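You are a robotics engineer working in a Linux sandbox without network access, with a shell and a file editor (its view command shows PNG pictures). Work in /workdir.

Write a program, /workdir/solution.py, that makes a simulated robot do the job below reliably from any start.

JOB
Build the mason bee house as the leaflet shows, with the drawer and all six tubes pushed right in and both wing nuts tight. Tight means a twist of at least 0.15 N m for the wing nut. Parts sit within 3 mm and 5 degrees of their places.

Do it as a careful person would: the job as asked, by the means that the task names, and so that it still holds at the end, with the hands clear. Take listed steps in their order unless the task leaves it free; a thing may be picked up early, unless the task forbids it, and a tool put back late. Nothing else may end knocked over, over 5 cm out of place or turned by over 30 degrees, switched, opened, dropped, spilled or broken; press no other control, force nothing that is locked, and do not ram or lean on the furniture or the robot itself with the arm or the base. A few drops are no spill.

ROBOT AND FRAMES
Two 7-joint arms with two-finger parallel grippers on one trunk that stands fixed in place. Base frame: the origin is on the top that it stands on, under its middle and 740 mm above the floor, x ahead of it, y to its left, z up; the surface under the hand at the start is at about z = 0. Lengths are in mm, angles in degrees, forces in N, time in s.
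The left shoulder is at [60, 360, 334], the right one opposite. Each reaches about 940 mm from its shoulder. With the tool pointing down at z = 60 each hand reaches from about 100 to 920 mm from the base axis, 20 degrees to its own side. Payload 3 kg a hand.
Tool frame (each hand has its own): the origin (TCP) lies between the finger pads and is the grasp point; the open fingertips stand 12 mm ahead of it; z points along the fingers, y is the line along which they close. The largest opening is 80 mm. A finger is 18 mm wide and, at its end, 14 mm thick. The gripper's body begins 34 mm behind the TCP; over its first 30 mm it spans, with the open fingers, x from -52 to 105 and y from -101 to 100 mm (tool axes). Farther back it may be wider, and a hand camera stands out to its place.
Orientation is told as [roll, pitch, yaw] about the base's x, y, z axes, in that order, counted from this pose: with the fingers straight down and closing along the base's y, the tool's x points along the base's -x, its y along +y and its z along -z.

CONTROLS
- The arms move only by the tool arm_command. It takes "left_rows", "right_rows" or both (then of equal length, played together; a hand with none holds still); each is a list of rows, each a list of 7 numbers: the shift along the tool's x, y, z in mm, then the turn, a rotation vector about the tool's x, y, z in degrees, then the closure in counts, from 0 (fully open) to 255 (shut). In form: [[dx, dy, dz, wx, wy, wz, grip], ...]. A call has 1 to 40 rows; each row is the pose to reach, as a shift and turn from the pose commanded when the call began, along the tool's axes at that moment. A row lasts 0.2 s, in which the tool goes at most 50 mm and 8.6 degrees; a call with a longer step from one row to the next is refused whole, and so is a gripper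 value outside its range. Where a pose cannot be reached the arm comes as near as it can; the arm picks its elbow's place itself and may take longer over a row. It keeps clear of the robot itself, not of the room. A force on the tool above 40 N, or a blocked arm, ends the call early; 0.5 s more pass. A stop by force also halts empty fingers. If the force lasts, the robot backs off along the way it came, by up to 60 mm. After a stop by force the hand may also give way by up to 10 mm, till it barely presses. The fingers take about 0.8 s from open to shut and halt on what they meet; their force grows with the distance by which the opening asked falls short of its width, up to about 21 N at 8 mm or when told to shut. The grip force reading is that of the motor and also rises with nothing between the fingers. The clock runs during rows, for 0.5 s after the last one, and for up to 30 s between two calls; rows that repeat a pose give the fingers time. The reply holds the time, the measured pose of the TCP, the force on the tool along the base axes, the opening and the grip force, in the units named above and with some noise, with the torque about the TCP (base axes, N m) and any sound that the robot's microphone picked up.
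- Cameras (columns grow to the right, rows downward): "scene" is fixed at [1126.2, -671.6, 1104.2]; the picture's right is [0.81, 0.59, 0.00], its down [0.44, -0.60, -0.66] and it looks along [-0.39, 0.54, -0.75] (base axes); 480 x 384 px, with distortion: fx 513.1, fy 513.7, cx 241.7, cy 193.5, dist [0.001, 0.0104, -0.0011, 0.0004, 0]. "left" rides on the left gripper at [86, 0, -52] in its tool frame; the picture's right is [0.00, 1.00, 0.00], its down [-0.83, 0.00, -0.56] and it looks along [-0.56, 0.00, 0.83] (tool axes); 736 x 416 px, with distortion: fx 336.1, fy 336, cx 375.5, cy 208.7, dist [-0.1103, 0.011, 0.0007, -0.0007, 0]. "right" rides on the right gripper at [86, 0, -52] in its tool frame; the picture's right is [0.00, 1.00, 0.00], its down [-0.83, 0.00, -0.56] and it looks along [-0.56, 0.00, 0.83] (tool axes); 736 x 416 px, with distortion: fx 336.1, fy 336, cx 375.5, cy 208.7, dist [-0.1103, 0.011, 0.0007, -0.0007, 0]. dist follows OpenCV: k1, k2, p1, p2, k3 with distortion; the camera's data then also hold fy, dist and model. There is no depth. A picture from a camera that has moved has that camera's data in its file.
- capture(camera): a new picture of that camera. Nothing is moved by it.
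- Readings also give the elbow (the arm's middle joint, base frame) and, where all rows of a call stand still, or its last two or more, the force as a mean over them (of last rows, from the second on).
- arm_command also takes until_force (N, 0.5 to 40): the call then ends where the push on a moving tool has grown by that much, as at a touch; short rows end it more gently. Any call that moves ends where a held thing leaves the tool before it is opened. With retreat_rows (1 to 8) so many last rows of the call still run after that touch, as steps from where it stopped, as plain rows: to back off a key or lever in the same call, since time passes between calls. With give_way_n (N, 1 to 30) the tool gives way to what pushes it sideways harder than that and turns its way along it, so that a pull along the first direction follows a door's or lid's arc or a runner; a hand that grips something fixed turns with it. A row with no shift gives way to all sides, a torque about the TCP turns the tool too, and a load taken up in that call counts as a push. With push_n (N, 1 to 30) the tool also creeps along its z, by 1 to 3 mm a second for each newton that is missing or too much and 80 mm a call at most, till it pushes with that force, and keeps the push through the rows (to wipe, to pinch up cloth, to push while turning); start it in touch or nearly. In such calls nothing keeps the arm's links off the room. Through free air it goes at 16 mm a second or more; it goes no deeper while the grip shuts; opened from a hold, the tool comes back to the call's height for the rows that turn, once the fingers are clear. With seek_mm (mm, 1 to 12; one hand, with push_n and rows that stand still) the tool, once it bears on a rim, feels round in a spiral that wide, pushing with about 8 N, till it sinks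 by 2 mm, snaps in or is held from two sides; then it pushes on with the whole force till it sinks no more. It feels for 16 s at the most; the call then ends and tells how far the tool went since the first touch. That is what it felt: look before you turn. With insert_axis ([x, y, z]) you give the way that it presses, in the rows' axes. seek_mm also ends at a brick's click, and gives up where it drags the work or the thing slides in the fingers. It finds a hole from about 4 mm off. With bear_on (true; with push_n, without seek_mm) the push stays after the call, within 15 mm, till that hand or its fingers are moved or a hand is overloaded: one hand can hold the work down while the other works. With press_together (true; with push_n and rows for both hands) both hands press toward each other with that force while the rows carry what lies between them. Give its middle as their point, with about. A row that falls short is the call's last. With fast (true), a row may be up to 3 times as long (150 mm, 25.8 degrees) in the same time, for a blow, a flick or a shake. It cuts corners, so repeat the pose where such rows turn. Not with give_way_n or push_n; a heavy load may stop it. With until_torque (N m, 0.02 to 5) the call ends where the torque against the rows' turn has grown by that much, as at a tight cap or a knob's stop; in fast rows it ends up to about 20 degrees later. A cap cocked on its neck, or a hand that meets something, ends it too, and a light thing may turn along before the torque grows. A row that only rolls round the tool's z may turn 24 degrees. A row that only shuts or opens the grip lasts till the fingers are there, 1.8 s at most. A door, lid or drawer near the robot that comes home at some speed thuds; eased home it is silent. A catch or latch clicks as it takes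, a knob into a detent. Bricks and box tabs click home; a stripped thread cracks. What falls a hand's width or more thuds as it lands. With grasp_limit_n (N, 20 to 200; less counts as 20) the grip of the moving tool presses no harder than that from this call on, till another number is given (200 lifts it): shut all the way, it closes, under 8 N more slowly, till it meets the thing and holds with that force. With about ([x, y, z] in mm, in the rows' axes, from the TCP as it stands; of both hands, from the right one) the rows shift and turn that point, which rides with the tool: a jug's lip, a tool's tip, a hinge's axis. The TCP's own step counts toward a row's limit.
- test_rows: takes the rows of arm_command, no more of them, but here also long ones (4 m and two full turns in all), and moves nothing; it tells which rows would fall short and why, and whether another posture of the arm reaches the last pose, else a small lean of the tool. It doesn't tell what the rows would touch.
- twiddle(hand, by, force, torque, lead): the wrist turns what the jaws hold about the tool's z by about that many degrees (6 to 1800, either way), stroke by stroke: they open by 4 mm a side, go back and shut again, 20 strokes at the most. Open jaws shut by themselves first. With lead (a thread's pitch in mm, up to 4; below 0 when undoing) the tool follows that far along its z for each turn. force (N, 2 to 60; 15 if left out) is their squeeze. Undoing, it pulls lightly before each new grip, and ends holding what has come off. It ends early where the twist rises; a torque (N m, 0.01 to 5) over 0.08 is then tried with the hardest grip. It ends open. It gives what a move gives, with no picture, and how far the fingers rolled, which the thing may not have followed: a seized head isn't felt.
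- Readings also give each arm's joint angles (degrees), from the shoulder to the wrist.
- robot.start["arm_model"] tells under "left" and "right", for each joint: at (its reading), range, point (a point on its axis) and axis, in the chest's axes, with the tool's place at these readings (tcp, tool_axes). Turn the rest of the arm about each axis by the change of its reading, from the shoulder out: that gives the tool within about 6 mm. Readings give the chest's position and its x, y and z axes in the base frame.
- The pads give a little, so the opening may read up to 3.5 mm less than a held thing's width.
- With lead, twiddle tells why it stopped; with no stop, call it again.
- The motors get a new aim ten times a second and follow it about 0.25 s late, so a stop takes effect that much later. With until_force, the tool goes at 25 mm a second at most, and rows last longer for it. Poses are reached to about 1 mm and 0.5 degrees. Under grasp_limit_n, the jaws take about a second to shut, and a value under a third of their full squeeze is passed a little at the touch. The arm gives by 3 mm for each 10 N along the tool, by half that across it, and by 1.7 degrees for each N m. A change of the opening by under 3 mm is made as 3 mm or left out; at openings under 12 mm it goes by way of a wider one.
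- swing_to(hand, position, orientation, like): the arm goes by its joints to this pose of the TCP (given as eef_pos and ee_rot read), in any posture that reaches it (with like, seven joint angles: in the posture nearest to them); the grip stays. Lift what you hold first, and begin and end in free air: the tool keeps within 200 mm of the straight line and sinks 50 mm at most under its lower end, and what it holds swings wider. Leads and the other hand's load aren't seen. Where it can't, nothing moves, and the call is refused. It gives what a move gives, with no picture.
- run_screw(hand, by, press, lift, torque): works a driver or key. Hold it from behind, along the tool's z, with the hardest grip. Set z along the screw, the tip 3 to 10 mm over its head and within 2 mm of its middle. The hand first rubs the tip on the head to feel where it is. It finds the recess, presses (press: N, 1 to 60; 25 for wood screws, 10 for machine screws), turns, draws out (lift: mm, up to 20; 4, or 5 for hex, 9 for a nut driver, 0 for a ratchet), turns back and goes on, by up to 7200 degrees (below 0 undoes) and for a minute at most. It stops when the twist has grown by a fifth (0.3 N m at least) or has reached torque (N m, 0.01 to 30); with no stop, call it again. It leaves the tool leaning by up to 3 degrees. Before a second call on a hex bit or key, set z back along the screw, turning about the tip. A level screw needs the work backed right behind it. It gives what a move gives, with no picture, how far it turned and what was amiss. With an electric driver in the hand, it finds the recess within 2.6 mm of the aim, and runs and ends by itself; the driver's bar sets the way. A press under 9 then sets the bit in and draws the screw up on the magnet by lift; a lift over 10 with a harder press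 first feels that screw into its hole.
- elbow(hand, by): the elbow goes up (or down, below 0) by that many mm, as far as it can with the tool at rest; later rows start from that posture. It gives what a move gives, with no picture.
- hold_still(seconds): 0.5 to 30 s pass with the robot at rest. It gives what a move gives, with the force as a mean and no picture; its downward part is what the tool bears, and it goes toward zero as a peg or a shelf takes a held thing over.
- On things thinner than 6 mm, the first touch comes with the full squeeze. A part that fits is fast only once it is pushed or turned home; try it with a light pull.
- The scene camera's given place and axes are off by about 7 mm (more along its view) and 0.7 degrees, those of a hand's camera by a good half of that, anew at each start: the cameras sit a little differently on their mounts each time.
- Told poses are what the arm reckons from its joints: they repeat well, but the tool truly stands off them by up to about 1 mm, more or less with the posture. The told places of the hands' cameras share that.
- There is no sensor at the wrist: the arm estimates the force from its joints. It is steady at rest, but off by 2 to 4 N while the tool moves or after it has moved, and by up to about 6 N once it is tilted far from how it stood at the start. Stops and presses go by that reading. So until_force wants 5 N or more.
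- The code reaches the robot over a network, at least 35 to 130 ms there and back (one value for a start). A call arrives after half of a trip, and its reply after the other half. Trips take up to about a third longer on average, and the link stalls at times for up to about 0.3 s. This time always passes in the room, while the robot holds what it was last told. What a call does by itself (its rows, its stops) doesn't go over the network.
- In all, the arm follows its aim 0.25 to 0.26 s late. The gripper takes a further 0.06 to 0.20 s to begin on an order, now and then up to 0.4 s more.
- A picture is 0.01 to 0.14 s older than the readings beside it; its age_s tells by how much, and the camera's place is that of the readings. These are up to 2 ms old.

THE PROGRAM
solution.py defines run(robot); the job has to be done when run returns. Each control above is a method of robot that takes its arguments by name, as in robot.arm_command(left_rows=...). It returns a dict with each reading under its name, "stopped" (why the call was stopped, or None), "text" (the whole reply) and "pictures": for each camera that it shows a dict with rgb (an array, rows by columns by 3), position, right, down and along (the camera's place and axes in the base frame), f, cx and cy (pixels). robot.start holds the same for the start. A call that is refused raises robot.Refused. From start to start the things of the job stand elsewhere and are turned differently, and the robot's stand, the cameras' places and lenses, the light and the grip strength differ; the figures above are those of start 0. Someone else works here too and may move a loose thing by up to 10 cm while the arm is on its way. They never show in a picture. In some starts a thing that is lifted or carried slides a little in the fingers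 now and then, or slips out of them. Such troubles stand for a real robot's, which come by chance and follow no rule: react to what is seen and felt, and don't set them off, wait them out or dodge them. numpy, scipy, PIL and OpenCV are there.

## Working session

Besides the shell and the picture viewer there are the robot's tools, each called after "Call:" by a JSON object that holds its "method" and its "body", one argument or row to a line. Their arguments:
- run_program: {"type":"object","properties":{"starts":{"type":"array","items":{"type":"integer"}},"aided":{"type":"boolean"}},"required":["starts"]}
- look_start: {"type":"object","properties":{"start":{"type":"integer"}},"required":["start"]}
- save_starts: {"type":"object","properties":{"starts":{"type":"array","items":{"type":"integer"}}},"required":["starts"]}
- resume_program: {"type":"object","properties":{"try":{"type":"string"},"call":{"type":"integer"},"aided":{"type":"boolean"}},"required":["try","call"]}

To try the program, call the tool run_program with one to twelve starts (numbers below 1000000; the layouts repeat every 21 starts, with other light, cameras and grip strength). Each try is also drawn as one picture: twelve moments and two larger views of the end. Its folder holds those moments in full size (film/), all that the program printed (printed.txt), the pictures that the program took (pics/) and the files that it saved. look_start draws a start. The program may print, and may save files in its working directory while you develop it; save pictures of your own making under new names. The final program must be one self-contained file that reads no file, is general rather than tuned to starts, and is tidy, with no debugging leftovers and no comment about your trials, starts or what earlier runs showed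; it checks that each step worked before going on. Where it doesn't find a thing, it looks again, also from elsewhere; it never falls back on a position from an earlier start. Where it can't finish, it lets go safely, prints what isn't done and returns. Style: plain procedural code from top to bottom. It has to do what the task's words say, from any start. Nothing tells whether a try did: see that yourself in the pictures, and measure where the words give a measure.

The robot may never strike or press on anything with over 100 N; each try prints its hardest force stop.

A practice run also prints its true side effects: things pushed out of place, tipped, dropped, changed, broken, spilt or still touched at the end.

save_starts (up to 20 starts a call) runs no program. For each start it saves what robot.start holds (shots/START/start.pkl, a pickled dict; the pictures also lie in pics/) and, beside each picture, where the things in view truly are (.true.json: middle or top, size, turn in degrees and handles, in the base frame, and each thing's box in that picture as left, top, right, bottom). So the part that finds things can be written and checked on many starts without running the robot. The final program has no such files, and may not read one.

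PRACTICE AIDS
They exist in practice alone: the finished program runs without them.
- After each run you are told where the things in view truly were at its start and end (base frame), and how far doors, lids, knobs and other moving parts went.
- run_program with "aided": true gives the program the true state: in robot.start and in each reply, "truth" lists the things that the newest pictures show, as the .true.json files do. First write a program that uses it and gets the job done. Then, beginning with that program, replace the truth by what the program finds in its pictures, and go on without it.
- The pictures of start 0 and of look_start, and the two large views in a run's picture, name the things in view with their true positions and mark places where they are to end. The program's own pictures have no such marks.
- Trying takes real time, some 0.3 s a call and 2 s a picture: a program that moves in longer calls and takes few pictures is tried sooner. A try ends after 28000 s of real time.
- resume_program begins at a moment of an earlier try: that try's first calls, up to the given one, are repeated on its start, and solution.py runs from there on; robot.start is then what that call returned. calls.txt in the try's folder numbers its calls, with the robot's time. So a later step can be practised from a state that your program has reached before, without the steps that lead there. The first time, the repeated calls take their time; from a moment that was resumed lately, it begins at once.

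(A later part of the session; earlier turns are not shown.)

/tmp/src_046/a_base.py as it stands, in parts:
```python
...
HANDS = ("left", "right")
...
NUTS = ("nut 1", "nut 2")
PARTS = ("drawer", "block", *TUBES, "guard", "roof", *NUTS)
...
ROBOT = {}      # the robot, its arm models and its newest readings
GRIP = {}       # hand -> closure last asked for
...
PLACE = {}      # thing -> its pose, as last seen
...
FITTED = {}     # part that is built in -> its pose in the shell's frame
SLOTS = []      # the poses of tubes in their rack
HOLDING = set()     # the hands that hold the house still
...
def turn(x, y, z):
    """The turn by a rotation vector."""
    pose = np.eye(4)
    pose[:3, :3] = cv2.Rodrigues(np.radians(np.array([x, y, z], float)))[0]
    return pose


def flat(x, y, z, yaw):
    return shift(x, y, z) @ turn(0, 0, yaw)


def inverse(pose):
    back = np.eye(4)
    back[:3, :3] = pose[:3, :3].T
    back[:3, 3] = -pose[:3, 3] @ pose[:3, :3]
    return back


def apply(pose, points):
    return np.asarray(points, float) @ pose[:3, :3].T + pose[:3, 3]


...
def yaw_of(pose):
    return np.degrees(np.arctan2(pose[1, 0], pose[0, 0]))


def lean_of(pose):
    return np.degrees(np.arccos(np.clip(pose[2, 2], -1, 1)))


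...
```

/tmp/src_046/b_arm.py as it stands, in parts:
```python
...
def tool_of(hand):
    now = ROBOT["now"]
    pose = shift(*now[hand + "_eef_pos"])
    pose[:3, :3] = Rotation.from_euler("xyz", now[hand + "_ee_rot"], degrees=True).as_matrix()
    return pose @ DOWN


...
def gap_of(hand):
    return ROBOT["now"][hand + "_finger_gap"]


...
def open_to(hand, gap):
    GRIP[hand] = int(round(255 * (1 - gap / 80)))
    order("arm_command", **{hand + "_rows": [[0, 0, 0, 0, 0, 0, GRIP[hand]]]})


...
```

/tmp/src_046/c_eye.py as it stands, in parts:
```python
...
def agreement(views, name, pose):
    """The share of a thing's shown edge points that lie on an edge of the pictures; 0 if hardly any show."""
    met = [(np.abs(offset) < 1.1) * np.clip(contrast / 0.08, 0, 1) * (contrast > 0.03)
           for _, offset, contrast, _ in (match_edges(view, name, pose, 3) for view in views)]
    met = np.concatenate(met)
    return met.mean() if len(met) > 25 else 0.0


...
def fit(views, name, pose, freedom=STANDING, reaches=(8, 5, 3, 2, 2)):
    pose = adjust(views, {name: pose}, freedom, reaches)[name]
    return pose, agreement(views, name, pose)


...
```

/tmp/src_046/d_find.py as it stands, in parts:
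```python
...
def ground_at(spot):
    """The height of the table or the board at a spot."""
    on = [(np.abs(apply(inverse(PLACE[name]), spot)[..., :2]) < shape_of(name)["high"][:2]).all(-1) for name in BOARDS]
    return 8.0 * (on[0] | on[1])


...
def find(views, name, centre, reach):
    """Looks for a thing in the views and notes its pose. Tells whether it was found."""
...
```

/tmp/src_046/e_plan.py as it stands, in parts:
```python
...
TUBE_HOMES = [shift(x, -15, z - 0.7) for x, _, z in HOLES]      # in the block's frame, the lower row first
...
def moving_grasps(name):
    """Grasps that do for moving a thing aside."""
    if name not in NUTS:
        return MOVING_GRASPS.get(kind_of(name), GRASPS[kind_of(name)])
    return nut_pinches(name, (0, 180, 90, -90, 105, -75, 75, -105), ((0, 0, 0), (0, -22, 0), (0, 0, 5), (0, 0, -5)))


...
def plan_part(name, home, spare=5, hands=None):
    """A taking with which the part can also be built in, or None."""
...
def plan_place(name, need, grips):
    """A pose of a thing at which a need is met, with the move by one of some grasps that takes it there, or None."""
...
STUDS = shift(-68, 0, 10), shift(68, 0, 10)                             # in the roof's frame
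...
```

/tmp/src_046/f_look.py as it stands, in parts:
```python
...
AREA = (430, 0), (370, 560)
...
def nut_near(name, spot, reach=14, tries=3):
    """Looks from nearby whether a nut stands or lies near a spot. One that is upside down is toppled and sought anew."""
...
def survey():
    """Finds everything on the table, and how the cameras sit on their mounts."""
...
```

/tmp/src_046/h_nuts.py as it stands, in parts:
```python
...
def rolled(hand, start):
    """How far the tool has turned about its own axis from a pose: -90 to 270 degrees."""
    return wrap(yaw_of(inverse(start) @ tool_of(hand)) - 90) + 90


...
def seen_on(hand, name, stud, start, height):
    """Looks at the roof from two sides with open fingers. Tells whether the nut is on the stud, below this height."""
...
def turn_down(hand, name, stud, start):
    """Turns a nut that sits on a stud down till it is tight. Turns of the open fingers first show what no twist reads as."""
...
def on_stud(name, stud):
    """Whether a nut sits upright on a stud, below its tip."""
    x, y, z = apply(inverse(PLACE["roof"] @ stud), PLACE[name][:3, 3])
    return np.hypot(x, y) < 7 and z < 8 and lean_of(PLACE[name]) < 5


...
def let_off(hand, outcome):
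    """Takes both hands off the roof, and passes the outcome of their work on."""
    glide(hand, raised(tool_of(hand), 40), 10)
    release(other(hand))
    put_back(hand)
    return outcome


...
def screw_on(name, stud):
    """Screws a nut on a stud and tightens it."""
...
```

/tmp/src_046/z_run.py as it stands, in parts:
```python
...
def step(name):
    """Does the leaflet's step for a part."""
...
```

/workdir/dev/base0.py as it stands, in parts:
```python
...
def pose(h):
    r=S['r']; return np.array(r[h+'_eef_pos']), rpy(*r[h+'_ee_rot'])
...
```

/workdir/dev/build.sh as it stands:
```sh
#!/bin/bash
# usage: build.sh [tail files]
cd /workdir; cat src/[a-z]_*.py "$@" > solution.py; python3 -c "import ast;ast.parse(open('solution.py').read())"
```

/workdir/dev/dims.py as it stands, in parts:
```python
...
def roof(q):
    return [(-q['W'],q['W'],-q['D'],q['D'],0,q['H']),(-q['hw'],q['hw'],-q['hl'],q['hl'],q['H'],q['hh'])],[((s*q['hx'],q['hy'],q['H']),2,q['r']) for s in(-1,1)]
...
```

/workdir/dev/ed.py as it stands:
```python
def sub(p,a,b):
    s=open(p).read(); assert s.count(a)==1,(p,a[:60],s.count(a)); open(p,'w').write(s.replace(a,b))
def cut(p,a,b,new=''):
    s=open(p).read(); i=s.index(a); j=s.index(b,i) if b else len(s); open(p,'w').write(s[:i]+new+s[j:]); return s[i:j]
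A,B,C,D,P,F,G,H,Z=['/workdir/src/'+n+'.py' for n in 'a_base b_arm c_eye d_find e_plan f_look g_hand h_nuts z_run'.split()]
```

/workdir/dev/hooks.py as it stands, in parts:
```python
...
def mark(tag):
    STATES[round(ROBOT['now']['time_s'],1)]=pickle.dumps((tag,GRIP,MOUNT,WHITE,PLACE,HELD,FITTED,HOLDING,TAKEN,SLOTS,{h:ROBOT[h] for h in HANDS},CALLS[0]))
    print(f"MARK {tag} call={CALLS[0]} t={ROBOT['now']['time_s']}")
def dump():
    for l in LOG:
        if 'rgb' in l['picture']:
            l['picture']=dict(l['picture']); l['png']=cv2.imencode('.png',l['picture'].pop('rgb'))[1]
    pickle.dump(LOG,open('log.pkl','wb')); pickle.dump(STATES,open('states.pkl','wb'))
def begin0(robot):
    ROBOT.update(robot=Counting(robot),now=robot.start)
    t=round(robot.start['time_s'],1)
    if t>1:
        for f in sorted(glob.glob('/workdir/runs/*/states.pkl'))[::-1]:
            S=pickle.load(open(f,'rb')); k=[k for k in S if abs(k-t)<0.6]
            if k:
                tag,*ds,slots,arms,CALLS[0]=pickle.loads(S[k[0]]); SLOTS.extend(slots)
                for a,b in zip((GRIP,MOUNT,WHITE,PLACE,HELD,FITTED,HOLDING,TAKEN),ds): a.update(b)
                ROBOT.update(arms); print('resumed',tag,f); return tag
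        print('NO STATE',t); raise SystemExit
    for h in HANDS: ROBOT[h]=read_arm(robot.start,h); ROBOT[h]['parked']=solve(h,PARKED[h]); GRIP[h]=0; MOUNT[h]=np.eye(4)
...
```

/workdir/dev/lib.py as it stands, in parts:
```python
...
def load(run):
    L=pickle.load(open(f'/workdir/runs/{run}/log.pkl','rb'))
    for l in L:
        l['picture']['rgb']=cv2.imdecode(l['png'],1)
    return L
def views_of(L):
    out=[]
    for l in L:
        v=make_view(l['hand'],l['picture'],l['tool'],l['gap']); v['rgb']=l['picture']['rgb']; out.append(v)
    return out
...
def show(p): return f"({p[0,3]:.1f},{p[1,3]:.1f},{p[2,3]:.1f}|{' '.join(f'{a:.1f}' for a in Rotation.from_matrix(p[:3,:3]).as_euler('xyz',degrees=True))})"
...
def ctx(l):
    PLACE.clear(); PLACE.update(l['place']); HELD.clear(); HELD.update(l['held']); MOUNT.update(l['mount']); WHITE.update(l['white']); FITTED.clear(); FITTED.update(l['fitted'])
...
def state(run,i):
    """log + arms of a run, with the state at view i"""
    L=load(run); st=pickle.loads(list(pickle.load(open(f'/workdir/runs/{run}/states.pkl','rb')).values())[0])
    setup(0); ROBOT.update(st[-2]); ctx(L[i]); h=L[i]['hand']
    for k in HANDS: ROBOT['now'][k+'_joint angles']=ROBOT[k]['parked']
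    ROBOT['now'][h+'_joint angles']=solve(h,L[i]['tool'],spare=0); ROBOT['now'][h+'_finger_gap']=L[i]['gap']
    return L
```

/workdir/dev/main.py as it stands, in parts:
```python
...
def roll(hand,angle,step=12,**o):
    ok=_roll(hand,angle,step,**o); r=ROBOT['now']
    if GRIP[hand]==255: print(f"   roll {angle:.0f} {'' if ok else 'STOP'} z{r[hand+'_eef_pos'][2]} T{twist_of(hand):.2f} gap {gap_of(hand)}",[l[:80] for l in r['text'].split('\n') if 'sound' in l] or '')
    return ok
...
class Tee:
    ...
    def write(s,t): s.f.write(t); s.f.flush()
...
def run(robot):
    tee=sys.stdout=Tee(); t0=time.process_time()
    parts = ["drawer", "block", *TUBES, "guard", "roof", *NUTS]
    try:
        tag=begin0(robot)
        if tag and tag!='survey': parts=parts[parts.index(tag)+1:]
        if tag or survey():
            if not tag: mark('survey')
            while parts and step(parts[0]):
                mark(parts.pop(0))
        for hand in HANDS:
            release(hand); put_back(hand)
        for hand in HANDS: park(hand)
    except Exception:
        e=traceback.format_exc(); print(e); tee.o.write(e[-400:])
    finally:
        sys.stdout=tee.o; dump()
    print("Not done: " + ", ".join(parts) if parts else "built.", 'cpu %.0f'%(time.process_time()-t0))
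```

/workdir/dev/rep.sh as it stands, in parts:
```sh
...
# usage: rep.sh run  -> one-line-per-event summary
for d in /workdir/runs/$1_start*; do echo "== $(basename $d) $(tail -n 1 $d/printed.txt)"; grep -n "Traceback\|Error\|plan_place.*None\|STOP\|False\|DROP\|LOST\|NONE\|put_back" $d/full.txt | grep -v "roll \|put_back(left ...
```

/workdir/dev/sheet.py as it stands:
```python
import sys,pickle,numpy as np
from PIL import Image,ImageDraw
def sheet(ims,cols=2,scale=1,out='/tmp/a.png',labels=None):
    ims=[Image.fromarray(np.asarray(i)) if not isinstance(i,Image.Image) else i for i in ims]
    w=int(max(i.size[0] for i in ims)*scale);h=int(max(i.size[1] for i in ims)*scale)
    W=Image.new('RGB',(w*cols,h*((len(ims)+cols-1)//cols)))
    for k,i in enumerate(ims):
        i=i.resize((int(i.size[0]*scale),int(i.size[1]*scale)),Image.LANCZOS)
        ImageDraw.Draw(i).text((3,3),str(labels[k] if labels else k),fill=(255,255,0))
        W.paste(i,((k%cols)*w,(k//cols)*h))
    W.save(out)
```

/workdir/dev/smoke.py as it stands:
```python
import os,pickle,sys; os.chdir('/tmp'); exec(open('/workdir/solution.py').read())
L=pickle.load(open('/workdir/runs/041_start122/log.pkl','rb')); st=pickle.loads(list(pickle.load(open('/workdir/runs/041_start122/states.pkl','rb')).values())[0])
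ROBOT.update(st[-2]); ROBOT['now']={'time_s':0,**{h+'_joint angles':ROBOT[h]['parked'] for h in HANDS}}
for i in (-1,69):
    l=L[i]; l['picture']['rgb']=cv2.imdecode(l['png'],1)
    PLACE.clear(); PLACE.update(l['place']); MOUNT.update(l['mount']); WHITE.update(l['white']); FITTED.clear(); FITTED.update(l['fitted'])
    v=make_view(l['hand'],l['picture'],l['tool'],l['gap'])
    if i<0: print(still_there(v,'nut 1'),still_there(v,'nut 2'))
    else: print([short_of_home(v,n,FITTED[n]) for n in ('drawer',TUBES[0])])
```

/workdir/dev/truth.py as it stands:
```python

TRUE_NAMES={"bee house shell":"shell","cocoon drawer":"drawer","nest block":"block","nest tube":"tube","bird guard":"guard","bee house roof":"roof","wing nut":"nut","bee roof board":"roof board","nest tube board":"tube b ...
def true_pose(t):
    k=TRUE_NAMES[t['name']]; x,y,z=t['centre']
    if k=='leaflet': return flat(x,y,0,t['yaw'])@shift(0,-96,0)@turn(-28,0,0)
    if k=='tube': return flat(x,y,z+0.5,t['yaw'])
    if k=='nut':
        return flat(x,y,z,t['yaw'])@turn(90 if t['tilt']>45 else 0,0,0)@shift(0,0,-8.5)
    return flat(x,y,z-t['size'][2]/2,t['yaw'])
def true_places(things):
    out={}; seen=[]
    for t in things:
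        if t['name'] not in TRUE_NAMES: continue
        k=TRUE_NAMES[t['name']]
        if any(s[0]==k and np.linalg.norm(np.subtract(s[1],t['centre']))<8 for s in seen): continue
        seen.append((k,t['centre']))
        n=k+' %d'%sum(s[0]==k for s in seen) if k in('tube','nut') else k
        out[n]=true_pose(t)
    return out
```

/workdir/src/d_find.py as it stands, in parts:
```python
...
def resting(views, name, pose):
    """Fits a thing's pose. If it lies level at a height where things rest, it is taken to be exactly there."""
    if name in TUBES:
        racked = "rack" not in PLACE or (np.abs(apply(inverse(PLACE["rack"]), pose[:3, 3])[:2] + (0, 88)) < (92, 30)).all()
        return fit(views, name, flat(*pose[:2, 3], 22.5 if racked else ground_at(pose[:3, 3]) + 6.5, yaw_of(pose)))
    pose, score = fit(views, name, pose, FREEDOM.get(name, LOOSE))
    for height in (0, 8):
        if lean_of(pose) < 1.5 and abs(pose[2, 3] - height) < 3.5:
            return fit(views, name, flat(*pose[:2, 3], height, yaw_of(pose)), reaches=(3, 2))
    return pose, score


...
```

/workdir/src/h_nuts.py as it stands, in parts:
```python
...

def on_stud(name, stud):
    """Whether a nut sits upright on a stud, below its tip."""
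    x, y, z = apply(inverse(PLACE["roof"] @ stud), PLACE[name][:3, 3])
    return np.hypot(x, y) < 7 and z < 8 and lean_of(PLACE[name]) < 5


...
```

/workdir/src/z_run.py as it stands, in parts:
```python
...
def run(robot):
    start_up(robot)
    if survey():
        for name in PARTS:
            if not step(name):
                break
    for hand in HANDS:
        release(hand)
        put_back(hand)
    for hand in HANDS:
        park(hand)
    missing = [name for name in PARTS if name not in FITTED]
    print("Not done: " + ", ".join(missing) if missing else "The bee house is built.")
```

View /tmp/a.png

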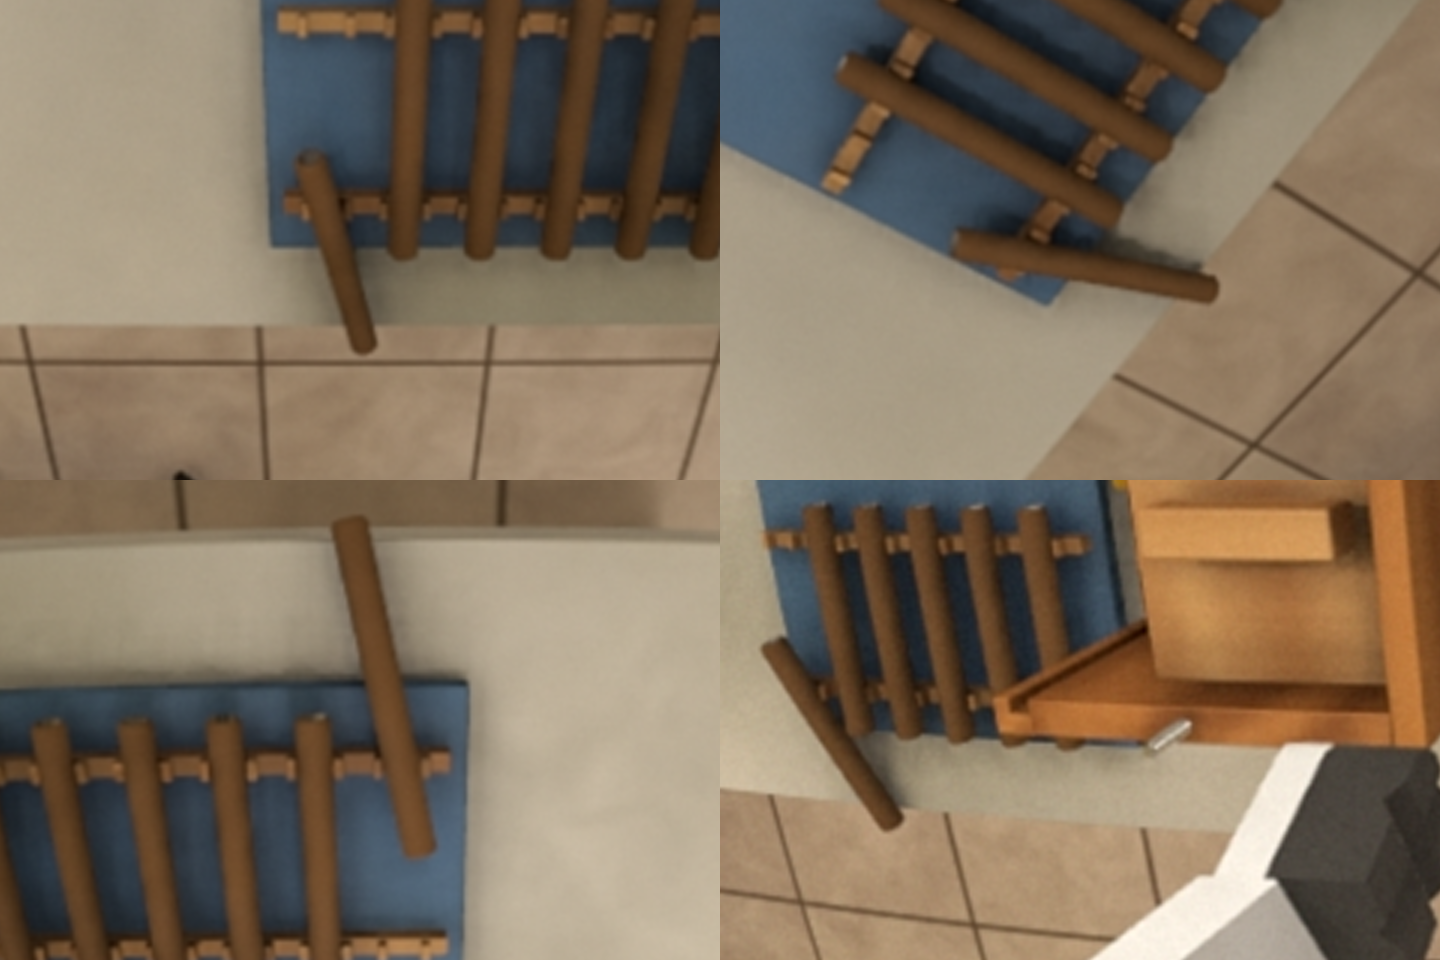

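```bash
cd /workdir && python - <<'E'
exec(open('/workdir/dev/ed.py').read())
sub(D,'''        return fit(views, name, flat(*pose[:2, 3], 22.5 if racked else ground_at(pose[:3, 3]) + 6.5, yaw_of(pose)))
''','''        level = fit(views, name, flat(*pose[:2, 3], 22.5 if racked else ground_at(pose[:3, 3]) + 6.5, yaw_of(pose)))
        if not SLOTS or level[1] > 0.8 or len(views) < 2:
            return level
        slanted = max((fit(views, name, pose @ turn(pitch, 0, 0), (10, 10, 10, 8, 0.01, 10), (12, 8, 5, 3, 2, 2))
                       for pitch in (-11, 0, 11)), key=lambda entry: entry[1])
        return slanted if slanted[1] > level[1] + 0.1 else level
''')
sub(D,'''"""Fits a thing's pose. If it lies level at a height where things rest, it is taken to be exactly there."""''',
'''"""Fits a thing's pose. If it lies level at a height where things rest, it is taken to be exactly there.

    A tube that has fallen may also lie aslant, on the rack or across other tubes.
    """''')
E
cat > /tmp/t.py <<'E'
exec(open('/workdir/dev/lib.py').read())
L=state('046_start168',35); st=pickle.loads(list(pickle.load(open('/workdir/runs/046_start168/states.pkl','rb')).values())[-1]); SLOTS.extend(st[-3])
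for ids,c,r in (((35,36,37),(633,-305),(170,170)),(range(38,50),*AREA)):
    ctx(L[35]); V=views_of([L[i] for i in ids]); t=time.time()
    print(find(V,'tube 1',c,r),show(PLACE['tube 1']),agreement(V,'tube 1',PLACE['tube 1']),time.time()-t)
for k in HANDS: ROBOT['now'][k+'_joint angles']=ROBOT[k]['parked']
home=FITTED['block']@TUBE_HOMES[0]
print(plan_part('tube 1',home,2))
r=plan_place('tube 1',lambda spare: plan_part('tube 1',home,max(spare-4,2)),moving_grasps('tube 1'))
print(r and (show(r[0]),r[1],show(r[2][0]),r[3]))
E
python /tmp/t.py
```

```text
True (700.4,-298.9,16.6|13.8 0.6 102.3) 0.8868492 3.444612979888916
True (699.7,-299.2,16.6|12.3 1.3 102.5) 0.7987754756267169 11.572074174880981
('right', (array([[ 1.54061284e-16,  1.00000000e+00,  1.00048568e-16,
         0.00000000e+00],
       [ 8.38670568e-01, -1.83697020e-16,  5.44639035e-01,
        -5.95000000e+01],
       [ 5.44639035e-01,  0.00000000e+00, -8.38670568e-01,
         3.00000000e+00],
       [ 0.00000000e+00,  0.00000000e+00,  0.00000000e+00,
         1.00000000e+00]]), 13, 19), array([[ 2.12362019e-01,  9.54978002e-01,  2.07169952e-01,
         6.99721401e+02],
       [-9.77191063e-01,  2.07534702e-01,  4.50219316e-02,
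        -2.99188519e+02],
       [ 2.59631947e-17, -2.12005574e-01,  9.77268457e-01,
         1.65511251e+01],
       [ 0.00000000e+00,  0.00000000e+00,  0.00000000e+00,
         1.00000000e+00]]))
('(633.3,-304.9,22.0|0.0 -0.0 90.1)', 'right', '(0.0,30.0,14.3|180.0 0.0 90.0)', 19)
```

```bash
cd /workdir && python - <<'E'
exec(open('/workdir/dev/ed.py').read())
sub(H,'''def on_stud(name, stud):
    """Whether a nut sits upright on a stud, below its tip."""
    x, y, z = apply(inverse(PLACE["roof"] @ stud), PLACE[name][:3, 3])
    return np.hypot(x, y) < 7 and z < 8 and lean_of(PLACE[name]) < 5
''','''def on_stud(name, stud, height=8):
    """Whether a nut sits upright on a stud, below some height."""
    x, y, z = apply(inverse(PLACE["roof"] @ stud), PLACE[name][:3, 3])
    return np.hypot(x, y) < 7 and z < height and lean_of(PLACE[name]) < 5
''')
s=open(H).read()
open(H,'w').write(s+'''

def stays_down(name, stud):
    """Looks whether a nut that was tightened is still down on the roof. If not, it is tightened anew."""
    home = FITTED.pop(name)
    if nut_near(name, apply(PLACE["roof"], stud[:3, 3]), 4) and on_stud(name, stud, 2):
        FITTED[name] = home
        return True
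    return screw_on(name, stud)
''')
sub(Z,'''    if survey():
        for name in PARTS:
            if not step(name):
                break
''','''    if survey() and all(step(name) for name in PARTS):
        for name, stud in zip(NUTS, STUDS):
            stays_down(name, stud)
''')
p='/workdir/dev/main.py'
sub(p,'''                mark(parts.pop(0))
''','''                mark(parts.pop(0))
            if not parts: parts=[n for n,s in zip(NUTS,STUDS) if not stays_down(n,s)]
''')
p='/workdir/dev/hooks.py'
sub(p,'''            S=pickle.load(open(f,'rb')); k=[k for k in S if abs(k-t)<0.6]
''','''            S=pickle.load(open(f,'rb')); k=[k for k in S if abs(k-t)<0.6]
            if os.path.exists('/workdir/dev/resume.txt'): k=[k for k in sorted(S)[::-1] if k<t+0.6 and open('/workdir/dev/resume.txt').read().strip() in f]
''') if 'k=[k for k in S if abs(k-t)<0.6]' in open(p).read() else None
E
grep -n "k=\[k for k in S" dev/main.py dev/hooks.py | cut -c1-60; dev/build.sh dev/hooks.py dev/main.py && python dev/smoke.py | tail -n 1
```

```text
dev/hooks.py:32:            S=pickle.load(open(f,'rb')); k=[
[np.float64(0.07897818562042147), np.float64(-0.7499999999999716)]
```

Call:
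{"method": "resume_program", "body": {
  "try": "046_start176",
  "call": 946
}}

```text
start 176: the program ran to its end; ended at 1576 s after 122 calls; force stops 0; side effects: none; picture: runs/047_start176/film.png
truly, at the start (base frame, mm): bee house shell middle [504.0, -31.0, 78.0], turned -73.0 degrees; cocoon drawer middle [670.0, 199.0, 21.0], turned -97.0 degrees; nest block middle [371.0, -350.0, 48.0], turned -77.0 degrees; nest tube middle [633.0, -355.0, 22.0], turned 90.0 degrees; nest tube middle [633.0, -323.0, 22.0], turned 90.0 degrees; nest tube middle [633.0, -291.0, 22.0], turned 90.0 degrees; nest tube middle [633.0, -259.0, 22.0], turned 90.0 degrees; nest tube middle [633.0, -227.0, 22.0], turned 90.0 degrees; nest tube middle [633.0, -195.0, 22.0], turned 90.0 degrees; bird guard middle [578.0, 313.0, 52.0], turned 177.0 degrees; bee house roof middle [460.0, 195.0, 22.0], turned 87.0 degrees; wing nut middle [478.0, -180.0, 15.0], turned -44.0 degrees; wing nut middle [350.0, -179.0, 7.0], turned -39.0 degrees; nest tube board middle [545.0, -275.0, 11.0], turned 90.0 degrees; bee roof board middle [522.0, 216.0, 13.0], turned 87.0 degrees
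truly, at the end (base frame, mm): bee house shell middle [490.0, -34.0, 78.0], turned 47.0 degrees; cocoon drawer middle [528.0, -70.0, 25.0], turned 47.0 degrees; nest block middle [475.0, -19.0, 90.0], turned 47.0 degrees; nest tube middle [463.0, -55.0, 65.0], turned 47.0 degrees; nest tube middle [485.0, -30.0, 65.0], turned 47.0 degrees; nest tube middle [509.0, -4.0, 65.0], turned 48.0 degrees; bird guard middle [542.0, -82.0, 92.0], turned 48.0 degrees; bee house roof middle [495.0, -37.0, 150.0], turned 47.0 degrees; wing nut middle [540.0, 13.0, 155.0], turned 86.0 degrees; wing nut middle [448.0, -87.0, 155.0], turned -21.0 degrees; kitchen scale middle [280.0, 700.0, 169.0], turned -90.0 degrees
built. cpu 17
```

```bash
cd /workdir; cat runs/047_start176/full.txt | cut -c1-120 | head -n 70; sed -n 28,38p dev/hooks.py | cut -c1-150; grep -n "k=\[k" dev/main.py | cut -c1-150
```

```text
resumed nut 2 /workdir/runs/046_start176/states.pkl
  v0 roof (0.1,-0.4,-0.1|-0.2 -0.2 -0.1) 0.79
  v1 roof (0.0,0.8,0.1|-0.5 0.0 0.0) 0.90
  v0-1 nut 1 r4 (448.8,-87.7,151.1|0.0 0.0 24.5) 0.59 0.83
  v2 roof (-0.1,-0.7,-0.2|0.4 -0.0 0.0) 0.76
  v3 roof (0.4,0.8,0.1|-0.4 -0.0 -0.0) 0.90
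  v2-3 nut 1 r25 (448.9,-87.6,151.3|0.0 0.0 24.3) 0.62 0.83
find_again(nut 1) -> True c960
  STOP c966 left [488.7, 67.3, 161.3] F[-1.4, 0.2, -0.4]  the force on the tool changed by 
steady left True c967
  v4 roof (-0.5,-0.2,-0.5|-0.1 0.1 -0.2) 0.69
  v5 roof (0.2,-0.2,-0.1|0.3 0.5 0.2) 0.69
  v4-5 nut 1 r3 (448.8,-87.7,150.8|0.0 0.0 25.7) 0.45 0.84
seen_on(right,nut 1) -> True c973
   roll 6  z166.3 T0.08 gap 11.6 
   roll 174  z165.8 T0.15 gap 11.6 
   roll 6  z165.2 T0.05 gap 11.9 
   roll 174  z164.7 T0.01 gap 11.9 
   roll 6  z164.5 T0.06 gap 11.9 
   roll 174  z163.8 T0.07 gap 11.9 
   roll 6  z164.3 T-0.07 gap 11.9 
   roll 174  z163.8 T0.01 gap 11.9 
   roll 6  z164.4 T0.04 gap 11.6 
   roll 174  z163.9 T-0.05 gap 11.6 
   roll 6  z163.0 T0.00 gap 11.9 
   roll 174  z162.5 T0.03 gap 11.9 
   roll 6  z162.4 T-0.09 gap 11.9 
   roll 174  z162.0 T-0.00 gap 11.9 
   roll 6  z162.8 T-0.05 gap 11.6 
   roll 174  z162.3 T0.03 gap 11.6 
   roll 6  z162.3 T0.07 gap 11.6 
  STOP c1033 right [448.7, -87.6, 162.3] F[0.6, 1.0, 0.4]  the torque grew by the amount ask
   roll 174 STOP z162.3 T0.14 gap 11.6 
   roll 6  z162.3 T0.24 gap 11.9 
   roll 6  z162.3 T0.18 gap 12.2 
   roll 6  z162.3 T0.12 gap 12.2 
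   roll 6  z162.3 T0.04 gap 12.2 
   roll 6  z162.3 T0.01 gap 11.9 
  STOP c1039 right [448.8, -87.9, 162.3] F[0.9, 1.8, 1.0]  the torque grew by the amount ask
   roll 126 STOP z162.3 T-0.00 gap 11.6 
   roll 6  z162.3 T0.30 gap 11.6 
   roll 6  z162.3 T0.26 gap 11.6 
   roll 6  z162.3 T0.40 gap 11.9 
   roll 6  z162.3 T0.41 gap 11.9 
   roll 6  z162.2 T0.58 gap 11.9 
  v6 roof (-1.0,0.0,0.0|-0.0 -0.0 -0.3) 0.83
  v7 roof (0.5,0.1,0.2|-0.1 -0.1 -0.0) 0.60
  v6-7 nut 1 r3 (448.1,-87.7,147.1|0.0 0.0 -20.1) 0.51 0.71
seen_on(right,nut 1) -> True c1051
turn_down(right,nut 1) -> True c1051
turn_on(nut 1) -> True c1053
  v8 roof (-0.3,-0.2,-0.1|0.1 -0.1 0.3) 0.76
  v9 roof (0.1,0.7,-0.1|-0.2 0.3 -0.6) 0.92
  v10 roof (-1.0,-0.1,0.0|0.1 -0.6 0.2) 0.76
  v9-10 nut 2 r4 (539.3,12.3,147.1|0.0 0.0 -93.5) 0.55 0.82
    ROBOT.update(robot=Counting(robot),now=robot.start)
    t=round(robot.start['time_s'],1)
    if t>1:
        for f in sorted(glob.glob('/workdir/runs/*/states.pkl'))[::-1]:
            S=pickle.load(open(f,'rb')); k=[k for k in S if abs(k-t)<0.6]
            if os.path.exists('/workdir/dev/resume.txt'): k=[k for k in sorted(S)[::-1] if k<t+0.6 and open('/workdir/dev/resume.txt').read().strip() 
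            if k:
                tag,*ds,slots,arms,CALLS[0]=pickle.loads(S[k[0]]); SLOTS.extend(slots)
                for a,b in zip((GRIP,MOUNT,WHITE,PLACE,HELD,FITTED,HOLDING,TAKEN),ds): a.update(b)
                ROBOT.update(arms); print('resumed',tag,f); return tag
        print('NO STATE',t); raise SystemExit
```

```bash
cd /workdir && echo 046_start176 > dev/resume.txt && cat > /tmp/tail.py <<'E'
def run(robot):
    begin0(robot)
    l=pickle.load(open('/workdir/runs/046_start176/log.pkl','rb'))[96]
    PLACE.clear(); PLACE.update(l['place']); hand='right'; name='nut 1'; stud=STUDS[0]
    GRIP['right']=int(round(255*(1-42/80))); GRIP['left']=255; HOLDING.add('left')
    start=tool_of(hand)
    print(seen_on(hand,name,stud,start,9))
    for k in range(2):
        roll(hand,(83 if k==0 else 180)-rolled(hand,start),20); open_to(hand,0); print('gap',gap_of(hand))
        for a in (10,10,30,33) if k==0 else (90,90): roll(hand,-a)
        open_to(hand,42)
        print(seen_on(hand,name,stud,start,9))
    print(turn_down(hand,name,stud,start))
    let_off(hand,True); dump()
E
dev/build.sh dev/hooks.py dev/main.py /tmp/tail.py
```

```text
(no output)
```

Call:
{"method": "resume_program", "body": {
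  "try": "046_start176",
  "call": 736
}}

```text
start 176: the program ran to its end; ended at 1105 s after 59 calls; force stops 0; side effects: none; picture: runs/048_start176/film.png
truly, at the start (base frame, mm): bee house shell middle [504.0, -31.0, 78.0], turned -73.0 degrees; cocoon drawer middle [670.0, 199.0, 21.0], turned -97.0 degrees; nest block middle [371.0, -350.0, 48.0], turned -77.0 degrees; nest tube middle [633.0, -355.0, 22.0], turned 90.0 degrees; nest tube middle [633.0, -323.0, 22.0], turned 90.0 degrees; nest tube middle [633.0, -291.0, 22.0], turned 90.0 degrees; nest tube middle [633.0, -259.0, 22.0], turned 90.0 degrees; nest tube middle [633.0, -227.0, 22.0], turned 90.0 degrees; nest tube middle [633.0, -195.0, 22.0], turned 90.0 degrees; bird guard middle [578.0, 313.0, 52.0], turned 177.0 degrees; bee house roof middle [460.0, 195.0, 22.0], turned 87.0 degrees; wing nut middle [478.0, -180.0, 15.0], turned -44.0 degrees; wing nut middle [350.0, -179.0, 7.0], turned -39.0 degrees; nest tube board middle [545.0, -275.0, 11.0], turned 90.0 degrees; bee roof board middle [522.0, 216.0, 13.0], turned 87.0 degrees
truly, at the end (base frame, mm): bee house shell middle [497.0, -40.0, 78.0], turned 56.0 degrees; cocoon drawer middle [540.0, -71.0, 25.0], turned 56.0 degrees; nest block middle [481.0, -28.0, 90.0], turned 56.0 degrees; nest tube middle [473.0, -65.0, 65.0], turned 55.0 degrees; nest tube middle [492.0, -36.0, 65.0], turned 56.0 degrees; nest tube middle [513.0, -7.0, 65.0], turned 56.0 degrees; nest tube middle [473.0, -64.0, 95.0], turned 55.0 degrees; nest tube middle [493.0, -36.0, 95.0], turned 55.0 degrees; nest tube middle [512.0, -7.0, 95.0], turned 56.0 degrees; bird guard middle [556.0, -80.0, 92.0], turned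 56.0 degrees; bee house roof middle [503.0, -43.0, 150.0], turned 55.0 degrees; wing nut middle [477.0, -184.0, 16.0], turned 42.0 degrees; wing nut middle [463.0, -100.0, 155.0], turned -147.0 degrees; nest tube board middle [544.0, -276.0, 11.0], turned 90.0 degrees; bee roof board middle [522.0, 216.0, 13.0], turned 87.0 degrees; bee house leaflet middle [163.0, 47.0, 133.0], turned 88.0 degrees
resumed roof /workdir/runs/046_start176/states.pkl
  v0 roof (0.2,-1.1,-0.3|0.2 -0.1 0.2) 0.83
  v1 roof (-0.1,1.0,0.1|-0.2 0.1 -0.2) 0.72
  v0-1 nut 1 r3 (463.7,-100.5,146.7|0.0 0.0 36.7) 0.48 0.74
seen_on(right,nut 1) -> True c586
True
gap 12.2
   roll -10  z162.9 T0.01 gap 12.2 
   roll -10  z162.6 T0.05 gap 12.2 
   roll -30  z162.8 T0.02 gap 11.6 
   roll -33  z162.6 T-0.02 gap 11.6 
  v2 roof (-1.1,-0.8,-0.2|0.2 -0.2 0.2) 0.78
  v3 roof (0.1,0.9,0.1|-0.2 0.1 -0.1) 0.73
  v2-3 nut 1 r3 (463.8,-100.5,146.5|0.0 0.0 101.0) 0.40 0.78
seen_on(right,nut 1) -> True c599
True
gap 11.6
   roll -90  z163.0 T0.01 gap 11.6 
   roll -90  z163.0 T0.10 gap 11.6 
  v4 roof (0.2,-1.0,0.1|0.3 -0.1 0.3) 0.80
  v5 roof (-0.0,0.9,0.1|-0.3 0.0 -0.1) 0.73
  v4-5 nut 1 r3 (464.1,-101.6,146.7|0.0 0.0 96.1) 0.42 0.78
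seen_on(right,nut 1) -> True c610
True
  v6 roof (-0.1,-1.1,-0.0|0.2 -0.1 0.1) 0.81
  v7 roof (0.1,1.1,0.1|-0.2 0.1 -0.1) 0.73
  v6-7 nut 1 r3 (464.1,-101.7,146.9|0.0 0.0 96.0) 0.42 0.79
seen_on(right,nut 1) -> True c616
   roll 6  z166.3 T0.08 gap 11.6 
  STOP c628 right [462.5, -101.0, 166.2] F[-0.3, 2.7, -0.7]  the torque grew by the amount ask
   roll 174 STOP z166.2 T0.04 gap 11.6 
   roll 6  z166.3 T0.48 gap 11.9 
   roll 6  z166.5 T0.88 gap 12.2 
  v8 roof (0.9,-0.6,-0.2|0.3 -0.0 -0.7) 0.78
  v9 roof (-0.0,1.0,0.1|-0.3 0.0 0.0) 0.73
  v8-9 nut 1 r3 (463.0,-100.2,146.9|0.0 0.0 35.3) 0.48 0.77
seen_on(right,nut 1) -> True c637
turn_down(right,nut 1) -> True c637
True
```

```bash
cd /workdir && rm dev/resume.txt; grep -h DROPPED runs/04[0-6]_*/full.txt | awk '{print $2}' | sort | uniq -c; grep -c DROPPED runs/046_*/full.txt | tr '\n' ' '; echo; for s in 171 173 174 175 178 180 182 183 184 185; do echo "== $s"; grep -n "Traceback\|Error\|plan_place.*None\|False\|DROP\|LOST\|NONE\|put_back\|STOP.*abo" runs/046_start$s/full.txt | grep -v "stand_up\|roll " | cut -c1-100 | head -n 16; done; grep -h "stopped in row" runs/046_start1{78,82}/moves.txt | grep -v "as much as was asked\|torque grew\|left the tool" | cut -c1-330
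```

```text
      4 block
      1 drawer
      1 guard
     13 nut
      2 roof
      3 tube
runs/046_start168/full.txt:1 runs/046_start171/full.txt:0 runs/046_start173/full.txt:0 runs/046_start174/full.txt:0 runs/046_start175/full.txt:0 runs/046_start176/full.txt:0 runs/046_start178/full.txt:0 runs/046_start180/full.txt:2 runs/046_start182/full.txt:2 runs/046_start183/full.txt:1 runs/046_start184/full.txt:0 runs/046_start185/full.txt:0 
== 171
135:take(right,nut 1) -> False c515
136:move(nut 1,right) -> False c515
139:plan_place nut 1 (512.5,-99.5,14.9|90.0 0.0 142.0) -> None 0s
154:arrange(nut 1) -> False c566
177:  v93-93 nut 1 r7 NONE [ 518. -131.    8.]
178:  v93 nut 1 LOST(0.0,0.0,0.0|0.0 0.0 0.0) 0.19
179:move(nut 1,right) -> False c671
== 173
146:  v79-79 nut 2 r7 NONE [422. -98.   8.]
147:  v79 nut 2 LOST(0.0,0.0,0.0|0.0 0.0 0.0) 0.21
148:move(nut 2,right) -> False c580
155:take(right,nut 2) -> False c605
156:move(nut 2,right) -> False c605
157:  v83-84 nut 2 r25 NONE [429. -86.   8.]
164:take(right,nut 2) -> False c643
165:move(nut 2,right) -> False c643
168:arrange(nut 2) -> False c650
237:take(right,nut 2) -> False c873
238:move(nut 2,right) -> False c873
== 174
9:  v11-11 nut 2 r7 NONE [ 506. -250.    8.]
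10:  v11 nut 2 LOST(0.0,0.0,0.0|0.0 0.0 0.0) 0.23
11:move(nut 2,right) -> False c68
26:backing left False
145:plan_place nut 1 (378.7,-254.8,6.9|90.0 0.0 139.9) -> None 0s
150:take(right,nut 1) -> False c566
151:move(nut 1,right) -> False c566
253:travel(left) -> False c910
254:steady left False c910
301:  v117 roof LOST(0.0,0.0,0.0|0.0 0.0 0.0) 0.08
302:  v118 roof LOST(0.0,0.0,0.0|0.0 0.0 0.0) 0.12
306:  v119 roof LOST(0.0,0.0,0.0|0.0 0.0 0.0) 0.09
307:find(roof) -> False c1041
== 175
1:find(block) -> False c24
2:find(block) -> False c28
6:plan_place nut 2 (509.4,-152.6,6.9|90.0 0.0 123.2) -> None 0s
== 178
4:plan_place nut 2 (549.9,-133.4,6.9|90.0 0.0 4.9) -> None 0s
150:  v79-79 nut 2 r7 NONE [ 515. -198.    8.]
151:  v79 nut 2 LOST(0.0,0.0,0.0|0.0 0.0 0.0) 0.08
152:move(nut 2,right) -> False c573
153:  v80-81 nut 2 r25 NONE [ 515. -198.    8.]
154:  v85-86 nut 2 r14 NONE [ 530. -165.    0.]
155:  v87-88 nut 2 r14 NONE [ 505. -163.    0.]
156:  v89-90 nut 2 r14 NONE [ 553. -155.    0.]
157:  v103-104 nut 2 r14 NONE [ 532. -162.    0.]
158:  v105-106 nut 2 r14 NONE [ 508. -162.    0.]
159:  v107-108 nut 2 r14 NONE [ 750. -455.    0.]
160:  v109-110 nut 2 r14 NONE [ 788. -450.    0.]
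167:take(right,nut 2) -> False c727
168:move(nut 2,right) -> False c727
169:  v117-118 nut 2 r25 NONE [ 529. -161.    0.]
172:plan_place nut 2 (528.7,-170.2,6.9|90.0 0.0 -178.2) -> None 0s
== 180
1:find(block) -> False c24
2:find(block) -> False c28
6:plan_place nut 2 (520.0,-59.6,6.9|90.0 0.0 119.0) -> None 0s
14:plan_place nut 2 (649.2,-18.6,6.9|90.0 0.0 154.4) -> None 1s
18:take(right,nut 2) -> False c114
19:move(nut 2,right) -> False c114
26:  v28-28 nut 2 r7 NONE [526. -99.   8.]
27:  v28 nut 2 LOST(0.0,0.0,0.0|0.0 0.0 0.0) 0.16
28:move(nut 2,right) -> False c145
31:arrange(nut 2) -> False c156
167:plan_place nut 2 (514.1,-88.6,14.9|90.0 0.0 -124.6) -> None 0s
197:travel(right) -> False c770
198:put_back right nut 1 c770
199:DROPPED nut 1 (400.5,-136.7,8.0|0.0 0.0 -89.0) 771
201:  v111-112 nut 1 r25 NONE [ 400. -137.    8.]
208:travel(right) -> False c814
== 182
146:take(right,nut 2) -> False c563
147:move(nut 2,right) -> False c563
172:travel(right) -> False c665
173:put_back right nut 1 c665
174:DROPPED nut 1 (432.2,-104.9,8.0|0.0 0.0 -77.4) 666
176:  v93-94 nut 1 r25 NONE [ 432. -105.    8.]
179:plan_place nut 1 (404.3,-5.2,6.9|90.0 0.0 -23.3) -> None 0s
180:plan_place nut 1 (404.3,-5.2,6.9|90.0 0.0 -23.3) -> None 2s
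181:arrange(nut 1) -> False c690
192:take(left,nut 1) -> False c732
193:move(nut 1,left) -> False c732
196:plan_place nut 1 (404.6,-5.2,6.9|90.0 0.0 -23.6) -> None 0s
278:travel(right) -> False c976
279:put_back right nut 2 c976
280:DROPPED nut 2 (515.2,-126.6,8.0|0.0 0.0 -6.0) 977
282:  v124-125 nut 2 r25 NONE [ 515. -127.    8.]
== 183
11:travel(left) -> False c81
12:line_up(left,drawer) -> False c81
13:bring(left,drawer) -> False c81
14:DROPPED drawer (609.4,-55.6,0.0|0.0 0.0 89.8) 82
15:fell_in(left,drawer) -> False c82
146:plan_place nut 1 (523.4,-183.4,14.9|90.0 0.0 9.5) -> None 0s
262:travel(left) -> False c948
== 184
4:plan_place nut 2 (542.8,-140.0,6.9|90.0 0.0 56.9) -> None 0s
32:plan_place shell (510.8,-21.9,-0.5|-0.0 0.0 83.5) -> None 23s
33:arrange(shell) -> False c133
== 185
219:take(right,nut 2) -> False c799
220:move(nut 2,right) -> False c799
c913 arm_c r False [418.0, -73.7, 165.7] [0.0, 0.0, -165.1] q[30, 1, 8, 145, 0, 33, -156] F[3.9, -0.8, -1.2] g12.9  ['the right tool went since the first touch: [-2.9, 0.5, -3.1]', 'stopped in row 2 (right hand): it sank and bears again, or is held from two sides; the commanded pose is now the measured one']
c1068 arm_c r False [533.5, -163.0, 18.8] [0.0, -22.3, 87.8] q[8, 31, 15, 132, 54, 16, -120] F[-0.5, -1.9, 1.3] g12.1  ['stopped in row 1 (right hand): the force on the tool passed its limit at 40 N (the readings are from after the stop); the commanded pose is now the measured one']
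c1195 arm_c l False [511.5, -8.2, 166.7] [-0.3, -0.1, -66.1] q[38, 19, 1, 120, 0, 42, -27] F[-3.2, 3.1, 1.1] g12.9  ['the left tool went since the first touch: [-0.9, 0.8, -0.1]', 'stopped in row 2 (left hand): it sank and bears again, or is held from two sides; the commanded pose is now the measured one']
c731 arm_c l False [400.5, -11.7, 37.3] [0.0, -21.9, -25.5] q[75, 31, -26, 144, -14, -13, 43] F[-0.7, -0.8, 1.4] g30.0  ['the left forearm leant on something, up to 14 N', 'stopped in row 4 (left hand): the arm was blocked; the commanded pose is now the measured one']
c836 arm_c r False [483.9, 19.3, 166.1] [0.3, 0.7, -164.9] q[38, 17, 4, 123, -3, 40, -151] F[0.5, -1.2, 0.9] g12.9  ['the right tool went since the first touch: [-4.2, -0.6, -3.1]', 'stopped in row 2 (right hand): it sank and bears again, or is held from two sides; the commanded pose is now the measured one']
c1019 arm_c r False [557.7, -128.8, 21.0] [0.1, 0.2, 119.6] q[23, 33, 2, 125, -3, 22, -92] F[0.3, -1.2, -0.2] g14.4  ['stopped in row 1 (right hand): the force on the tool passed its limit at 40 N (the readings are from after the stop); the commanded pose is now the measured one']
c1103 arm_c r False [614.8, 59.0, 165.4] [0.0, 0.3, -164.8] q[33, 36, 5, 92, -4, 52, -156] F[-0.1, -1.0, -0.8] g12.9  ['the right tool went since the first touch: [-3.1, 3.1, -3.4]', 'stopped in row 2 (right hand): it sank and bears again, or is held from two sides; the commanded pose is now the measured one']
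```

```bash
cd /workdir && sed -n 292,320p runs/046_start174/full.txt | cut -c1-120; for x in 171:515 173:605 173:643 173:873 174:566 178:727 180:114 182:563 185:799; do s=${x%:*}; c=${x#*:}; echo "-- $x"; grep -B5 "^c$c " runs/046_start$s/moves.txt | sed 's/q\[[^]]*\]//; s/arm_c//; s/; the commanded.*//; s/stopped in row//; s/(right hand): the force on the tool//' | cut -c1-130 | tail -n 5 | head -n 4; done
```

```text
   roll 6  z161.4 T0.32 gap 12.0 
   roll 6  z161.5 T0.14 gap 12.0 
   roll 6  z161.1 T0.31 gap 12.0 
   roll 6  z161.3 T0.36 gap 12.0 
   roll 6  z161.3 T0.04 gap 12.2 
   roll 6  z161.3 T0.27 gap 12.2 
   roll 6  z161.3 T0.13 gap 12.0 
   roll 6  z161.4 T0.30 gap 12.0 
   roll 6  z161.3 T0.42 gap 12.2 
  v117 roof LOST(0.0,0.0,0.0|0.0 0.0 0.0) 0.08
  v118 roof LOST(0.0,0.0,0.0|0.0 0.0 0.0) 0.12
  v117-118 nut 2 r3 (559.2,-95.7,146.9|0.0 0.0 -68.4) 0.52 0.73
seen_on(right,nut 2) -> True c1031
turn_down(right,nut 2) -> True c1031
  v119 roof LOST(0.0,0.0,0.0|0.0 0.0 0.0) 0.09
find(roof) -> False c1041
find_again(roof) -> True c1084
  v132 roof (-0.2,-0.6,0.4|-0.0 -0.2 -0.0) 0.85
MARK nut 2 call=1087 t=1612.2
-- 171:515
-- 173:605
c601  r False [430.0, -86.2, 20.4] [-0.1, 0.2, -161.1]  F[-0.8, -0.8, 1.2] g42.0  [" 9  changed by as much as was asked
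c602  r True [430.0, -86.2, 20.4] [-0.2, 0.2, -161.1]  F[-0.7, -0.7, 1.0] g42.0  []
c603  r True [429.3, -86.6, 20.2] [0.1, -0.2, -161.5]  F[0.1, -1.6, 1.0] g0.0  []
c604  r True [429.3, -86.5, 20.2] [0.1, -0.2, -161.5]  F[0.1, -1.3, 1.0] g41.9  []
-- 173:643
c636  r True [269.5, -166.7, 44.3] [0.2, -22.0, 163.4]  F[0.5, -0.1, 2.2] g29.7  []
c638  r True [269.4, -166.6, 44.2] [0.2, -22.0, 162.9]  F[0.1, -0.3, 2.1] g29.7  []
c640  r True [269.0, -167.6, 43.2] [-0.3, -21.8, 163.0]  F[0.5, -0.3, 2.0] g29.7  []
c642  r False [269.5, -166.3, 22.5] [-0.2, -21.9, 163.6]  F[-0.4, -2.0, 1.3] g29.7  [" 8  changed by as much as was asked
-- 173:873
c866  r True [269.0, -167.4, 43.7] [0.0, -22.0, 160.0]  F[0.4, -1.5, 1.8] g30.0  []
c868  r True [269.4, -166.6, 43.5] [0.1, -22.0, 159.5]  F[-0.6, -1.7, 1.7] g30.0  []
c870  r True [269.2, -166.6, 44.0] [0.1, -22.0, 160.1]  F[0.1, -0.9, 1.0] g30.0  []
c872  r True [270.9, -166.8, 20.6] [0.4, -22.1, 159.5]  F[1.6, -1.3, 9.7] g29.8  []
-- 174:566
c562  r False [381.4, -252.6, 22.8] [0.4, -25.0, 66.0]  F[1.6, -0.3, 0.3] g42.5  [" 6  changed by as much as was asked
c563  r True [381.5, -252.6, 22.8] [0.4, -25.0, 66.0]  F[1.4, -0.3, 0.0] g42.5  []
c564  r True [381.2, -253.2, 24.7] [0.1, -24.8, 65.7]  F[-1.0, -1.8, 6.7] g0.0  []
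c565  r True [381.3, -253.6, 24.9] [0.1, -24.9, 65.7]  F[0.2, 0.4, 1.0] g41.8  []
-- 178:727
c720  r True [529.0, -162.9, 44.3] [0.1, -21.7, 87.7]  F[0.8, 0.8, -1.1] g41.7  []
c722  r True [528.6, -162.8, 43.0] [0.0, -22.4, 87.8]  F[0.5, 0.8, -1.4] g41.7  []
c724  r True [529.9, -162.4, 44.4] [0.1, -21.7, 88.3]  F[0.4, -0.2, -0.9] g41.7  []
c726  r False [530.1, -162.6, 41.0] [0.3, -21.7, 88.2]  F[1.5, -1.0, 1.5] g41.7  [" 4  changed by as much as was asked
-- 180:114
-- 182:563
c556  r True [515.8, -73.0, 51.6] [0.1, -21.9, 108.3]  F[0.8, -1.2, 0.5] g30.0  []
c558  r True [515.8, -73.1, 51.8] [0.1, -21.9, 108.3]  F[0.6, -1.3, 0.4] g30.0  []
c560  r True [515.9, -74.2, 51.8] [-0.5, -22.2, 108.9]  F[-0.1, -2.6, -0.4] g30.0  []
c562  r False [517.1, -74.0, 40.1] [-0.6, -22.5, 108.9]  F[-0.1, -3.3, 3.2] g30.0  [" 7  changed by as much as was asked
-- 185:799
c795  r False [504.0, -131.5, 20.2] [0.0, 0.1, 119.5]  F[0.6, -0.9, 0.2] g42.0  [" 9  changed by as much as was asked
c796  r True [504.1, -131.5, 20.2] [0.0, 0.1, 119.5]  F[0.2, -1.2, 1.8] g42.0  []
c797  r False [504.1, -131.1, 20.4] [0.1, 0.1, 119.5]  F[-1.0, -1.4, -0.9] g6.7  [' 1 (right hand): the held thing left the tool
c798  r True [504.1, -131.0, 20.4] [0.0, 0.1, 119.5]  F[-1.0, -1.5, -0.9] g41.8  []
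```

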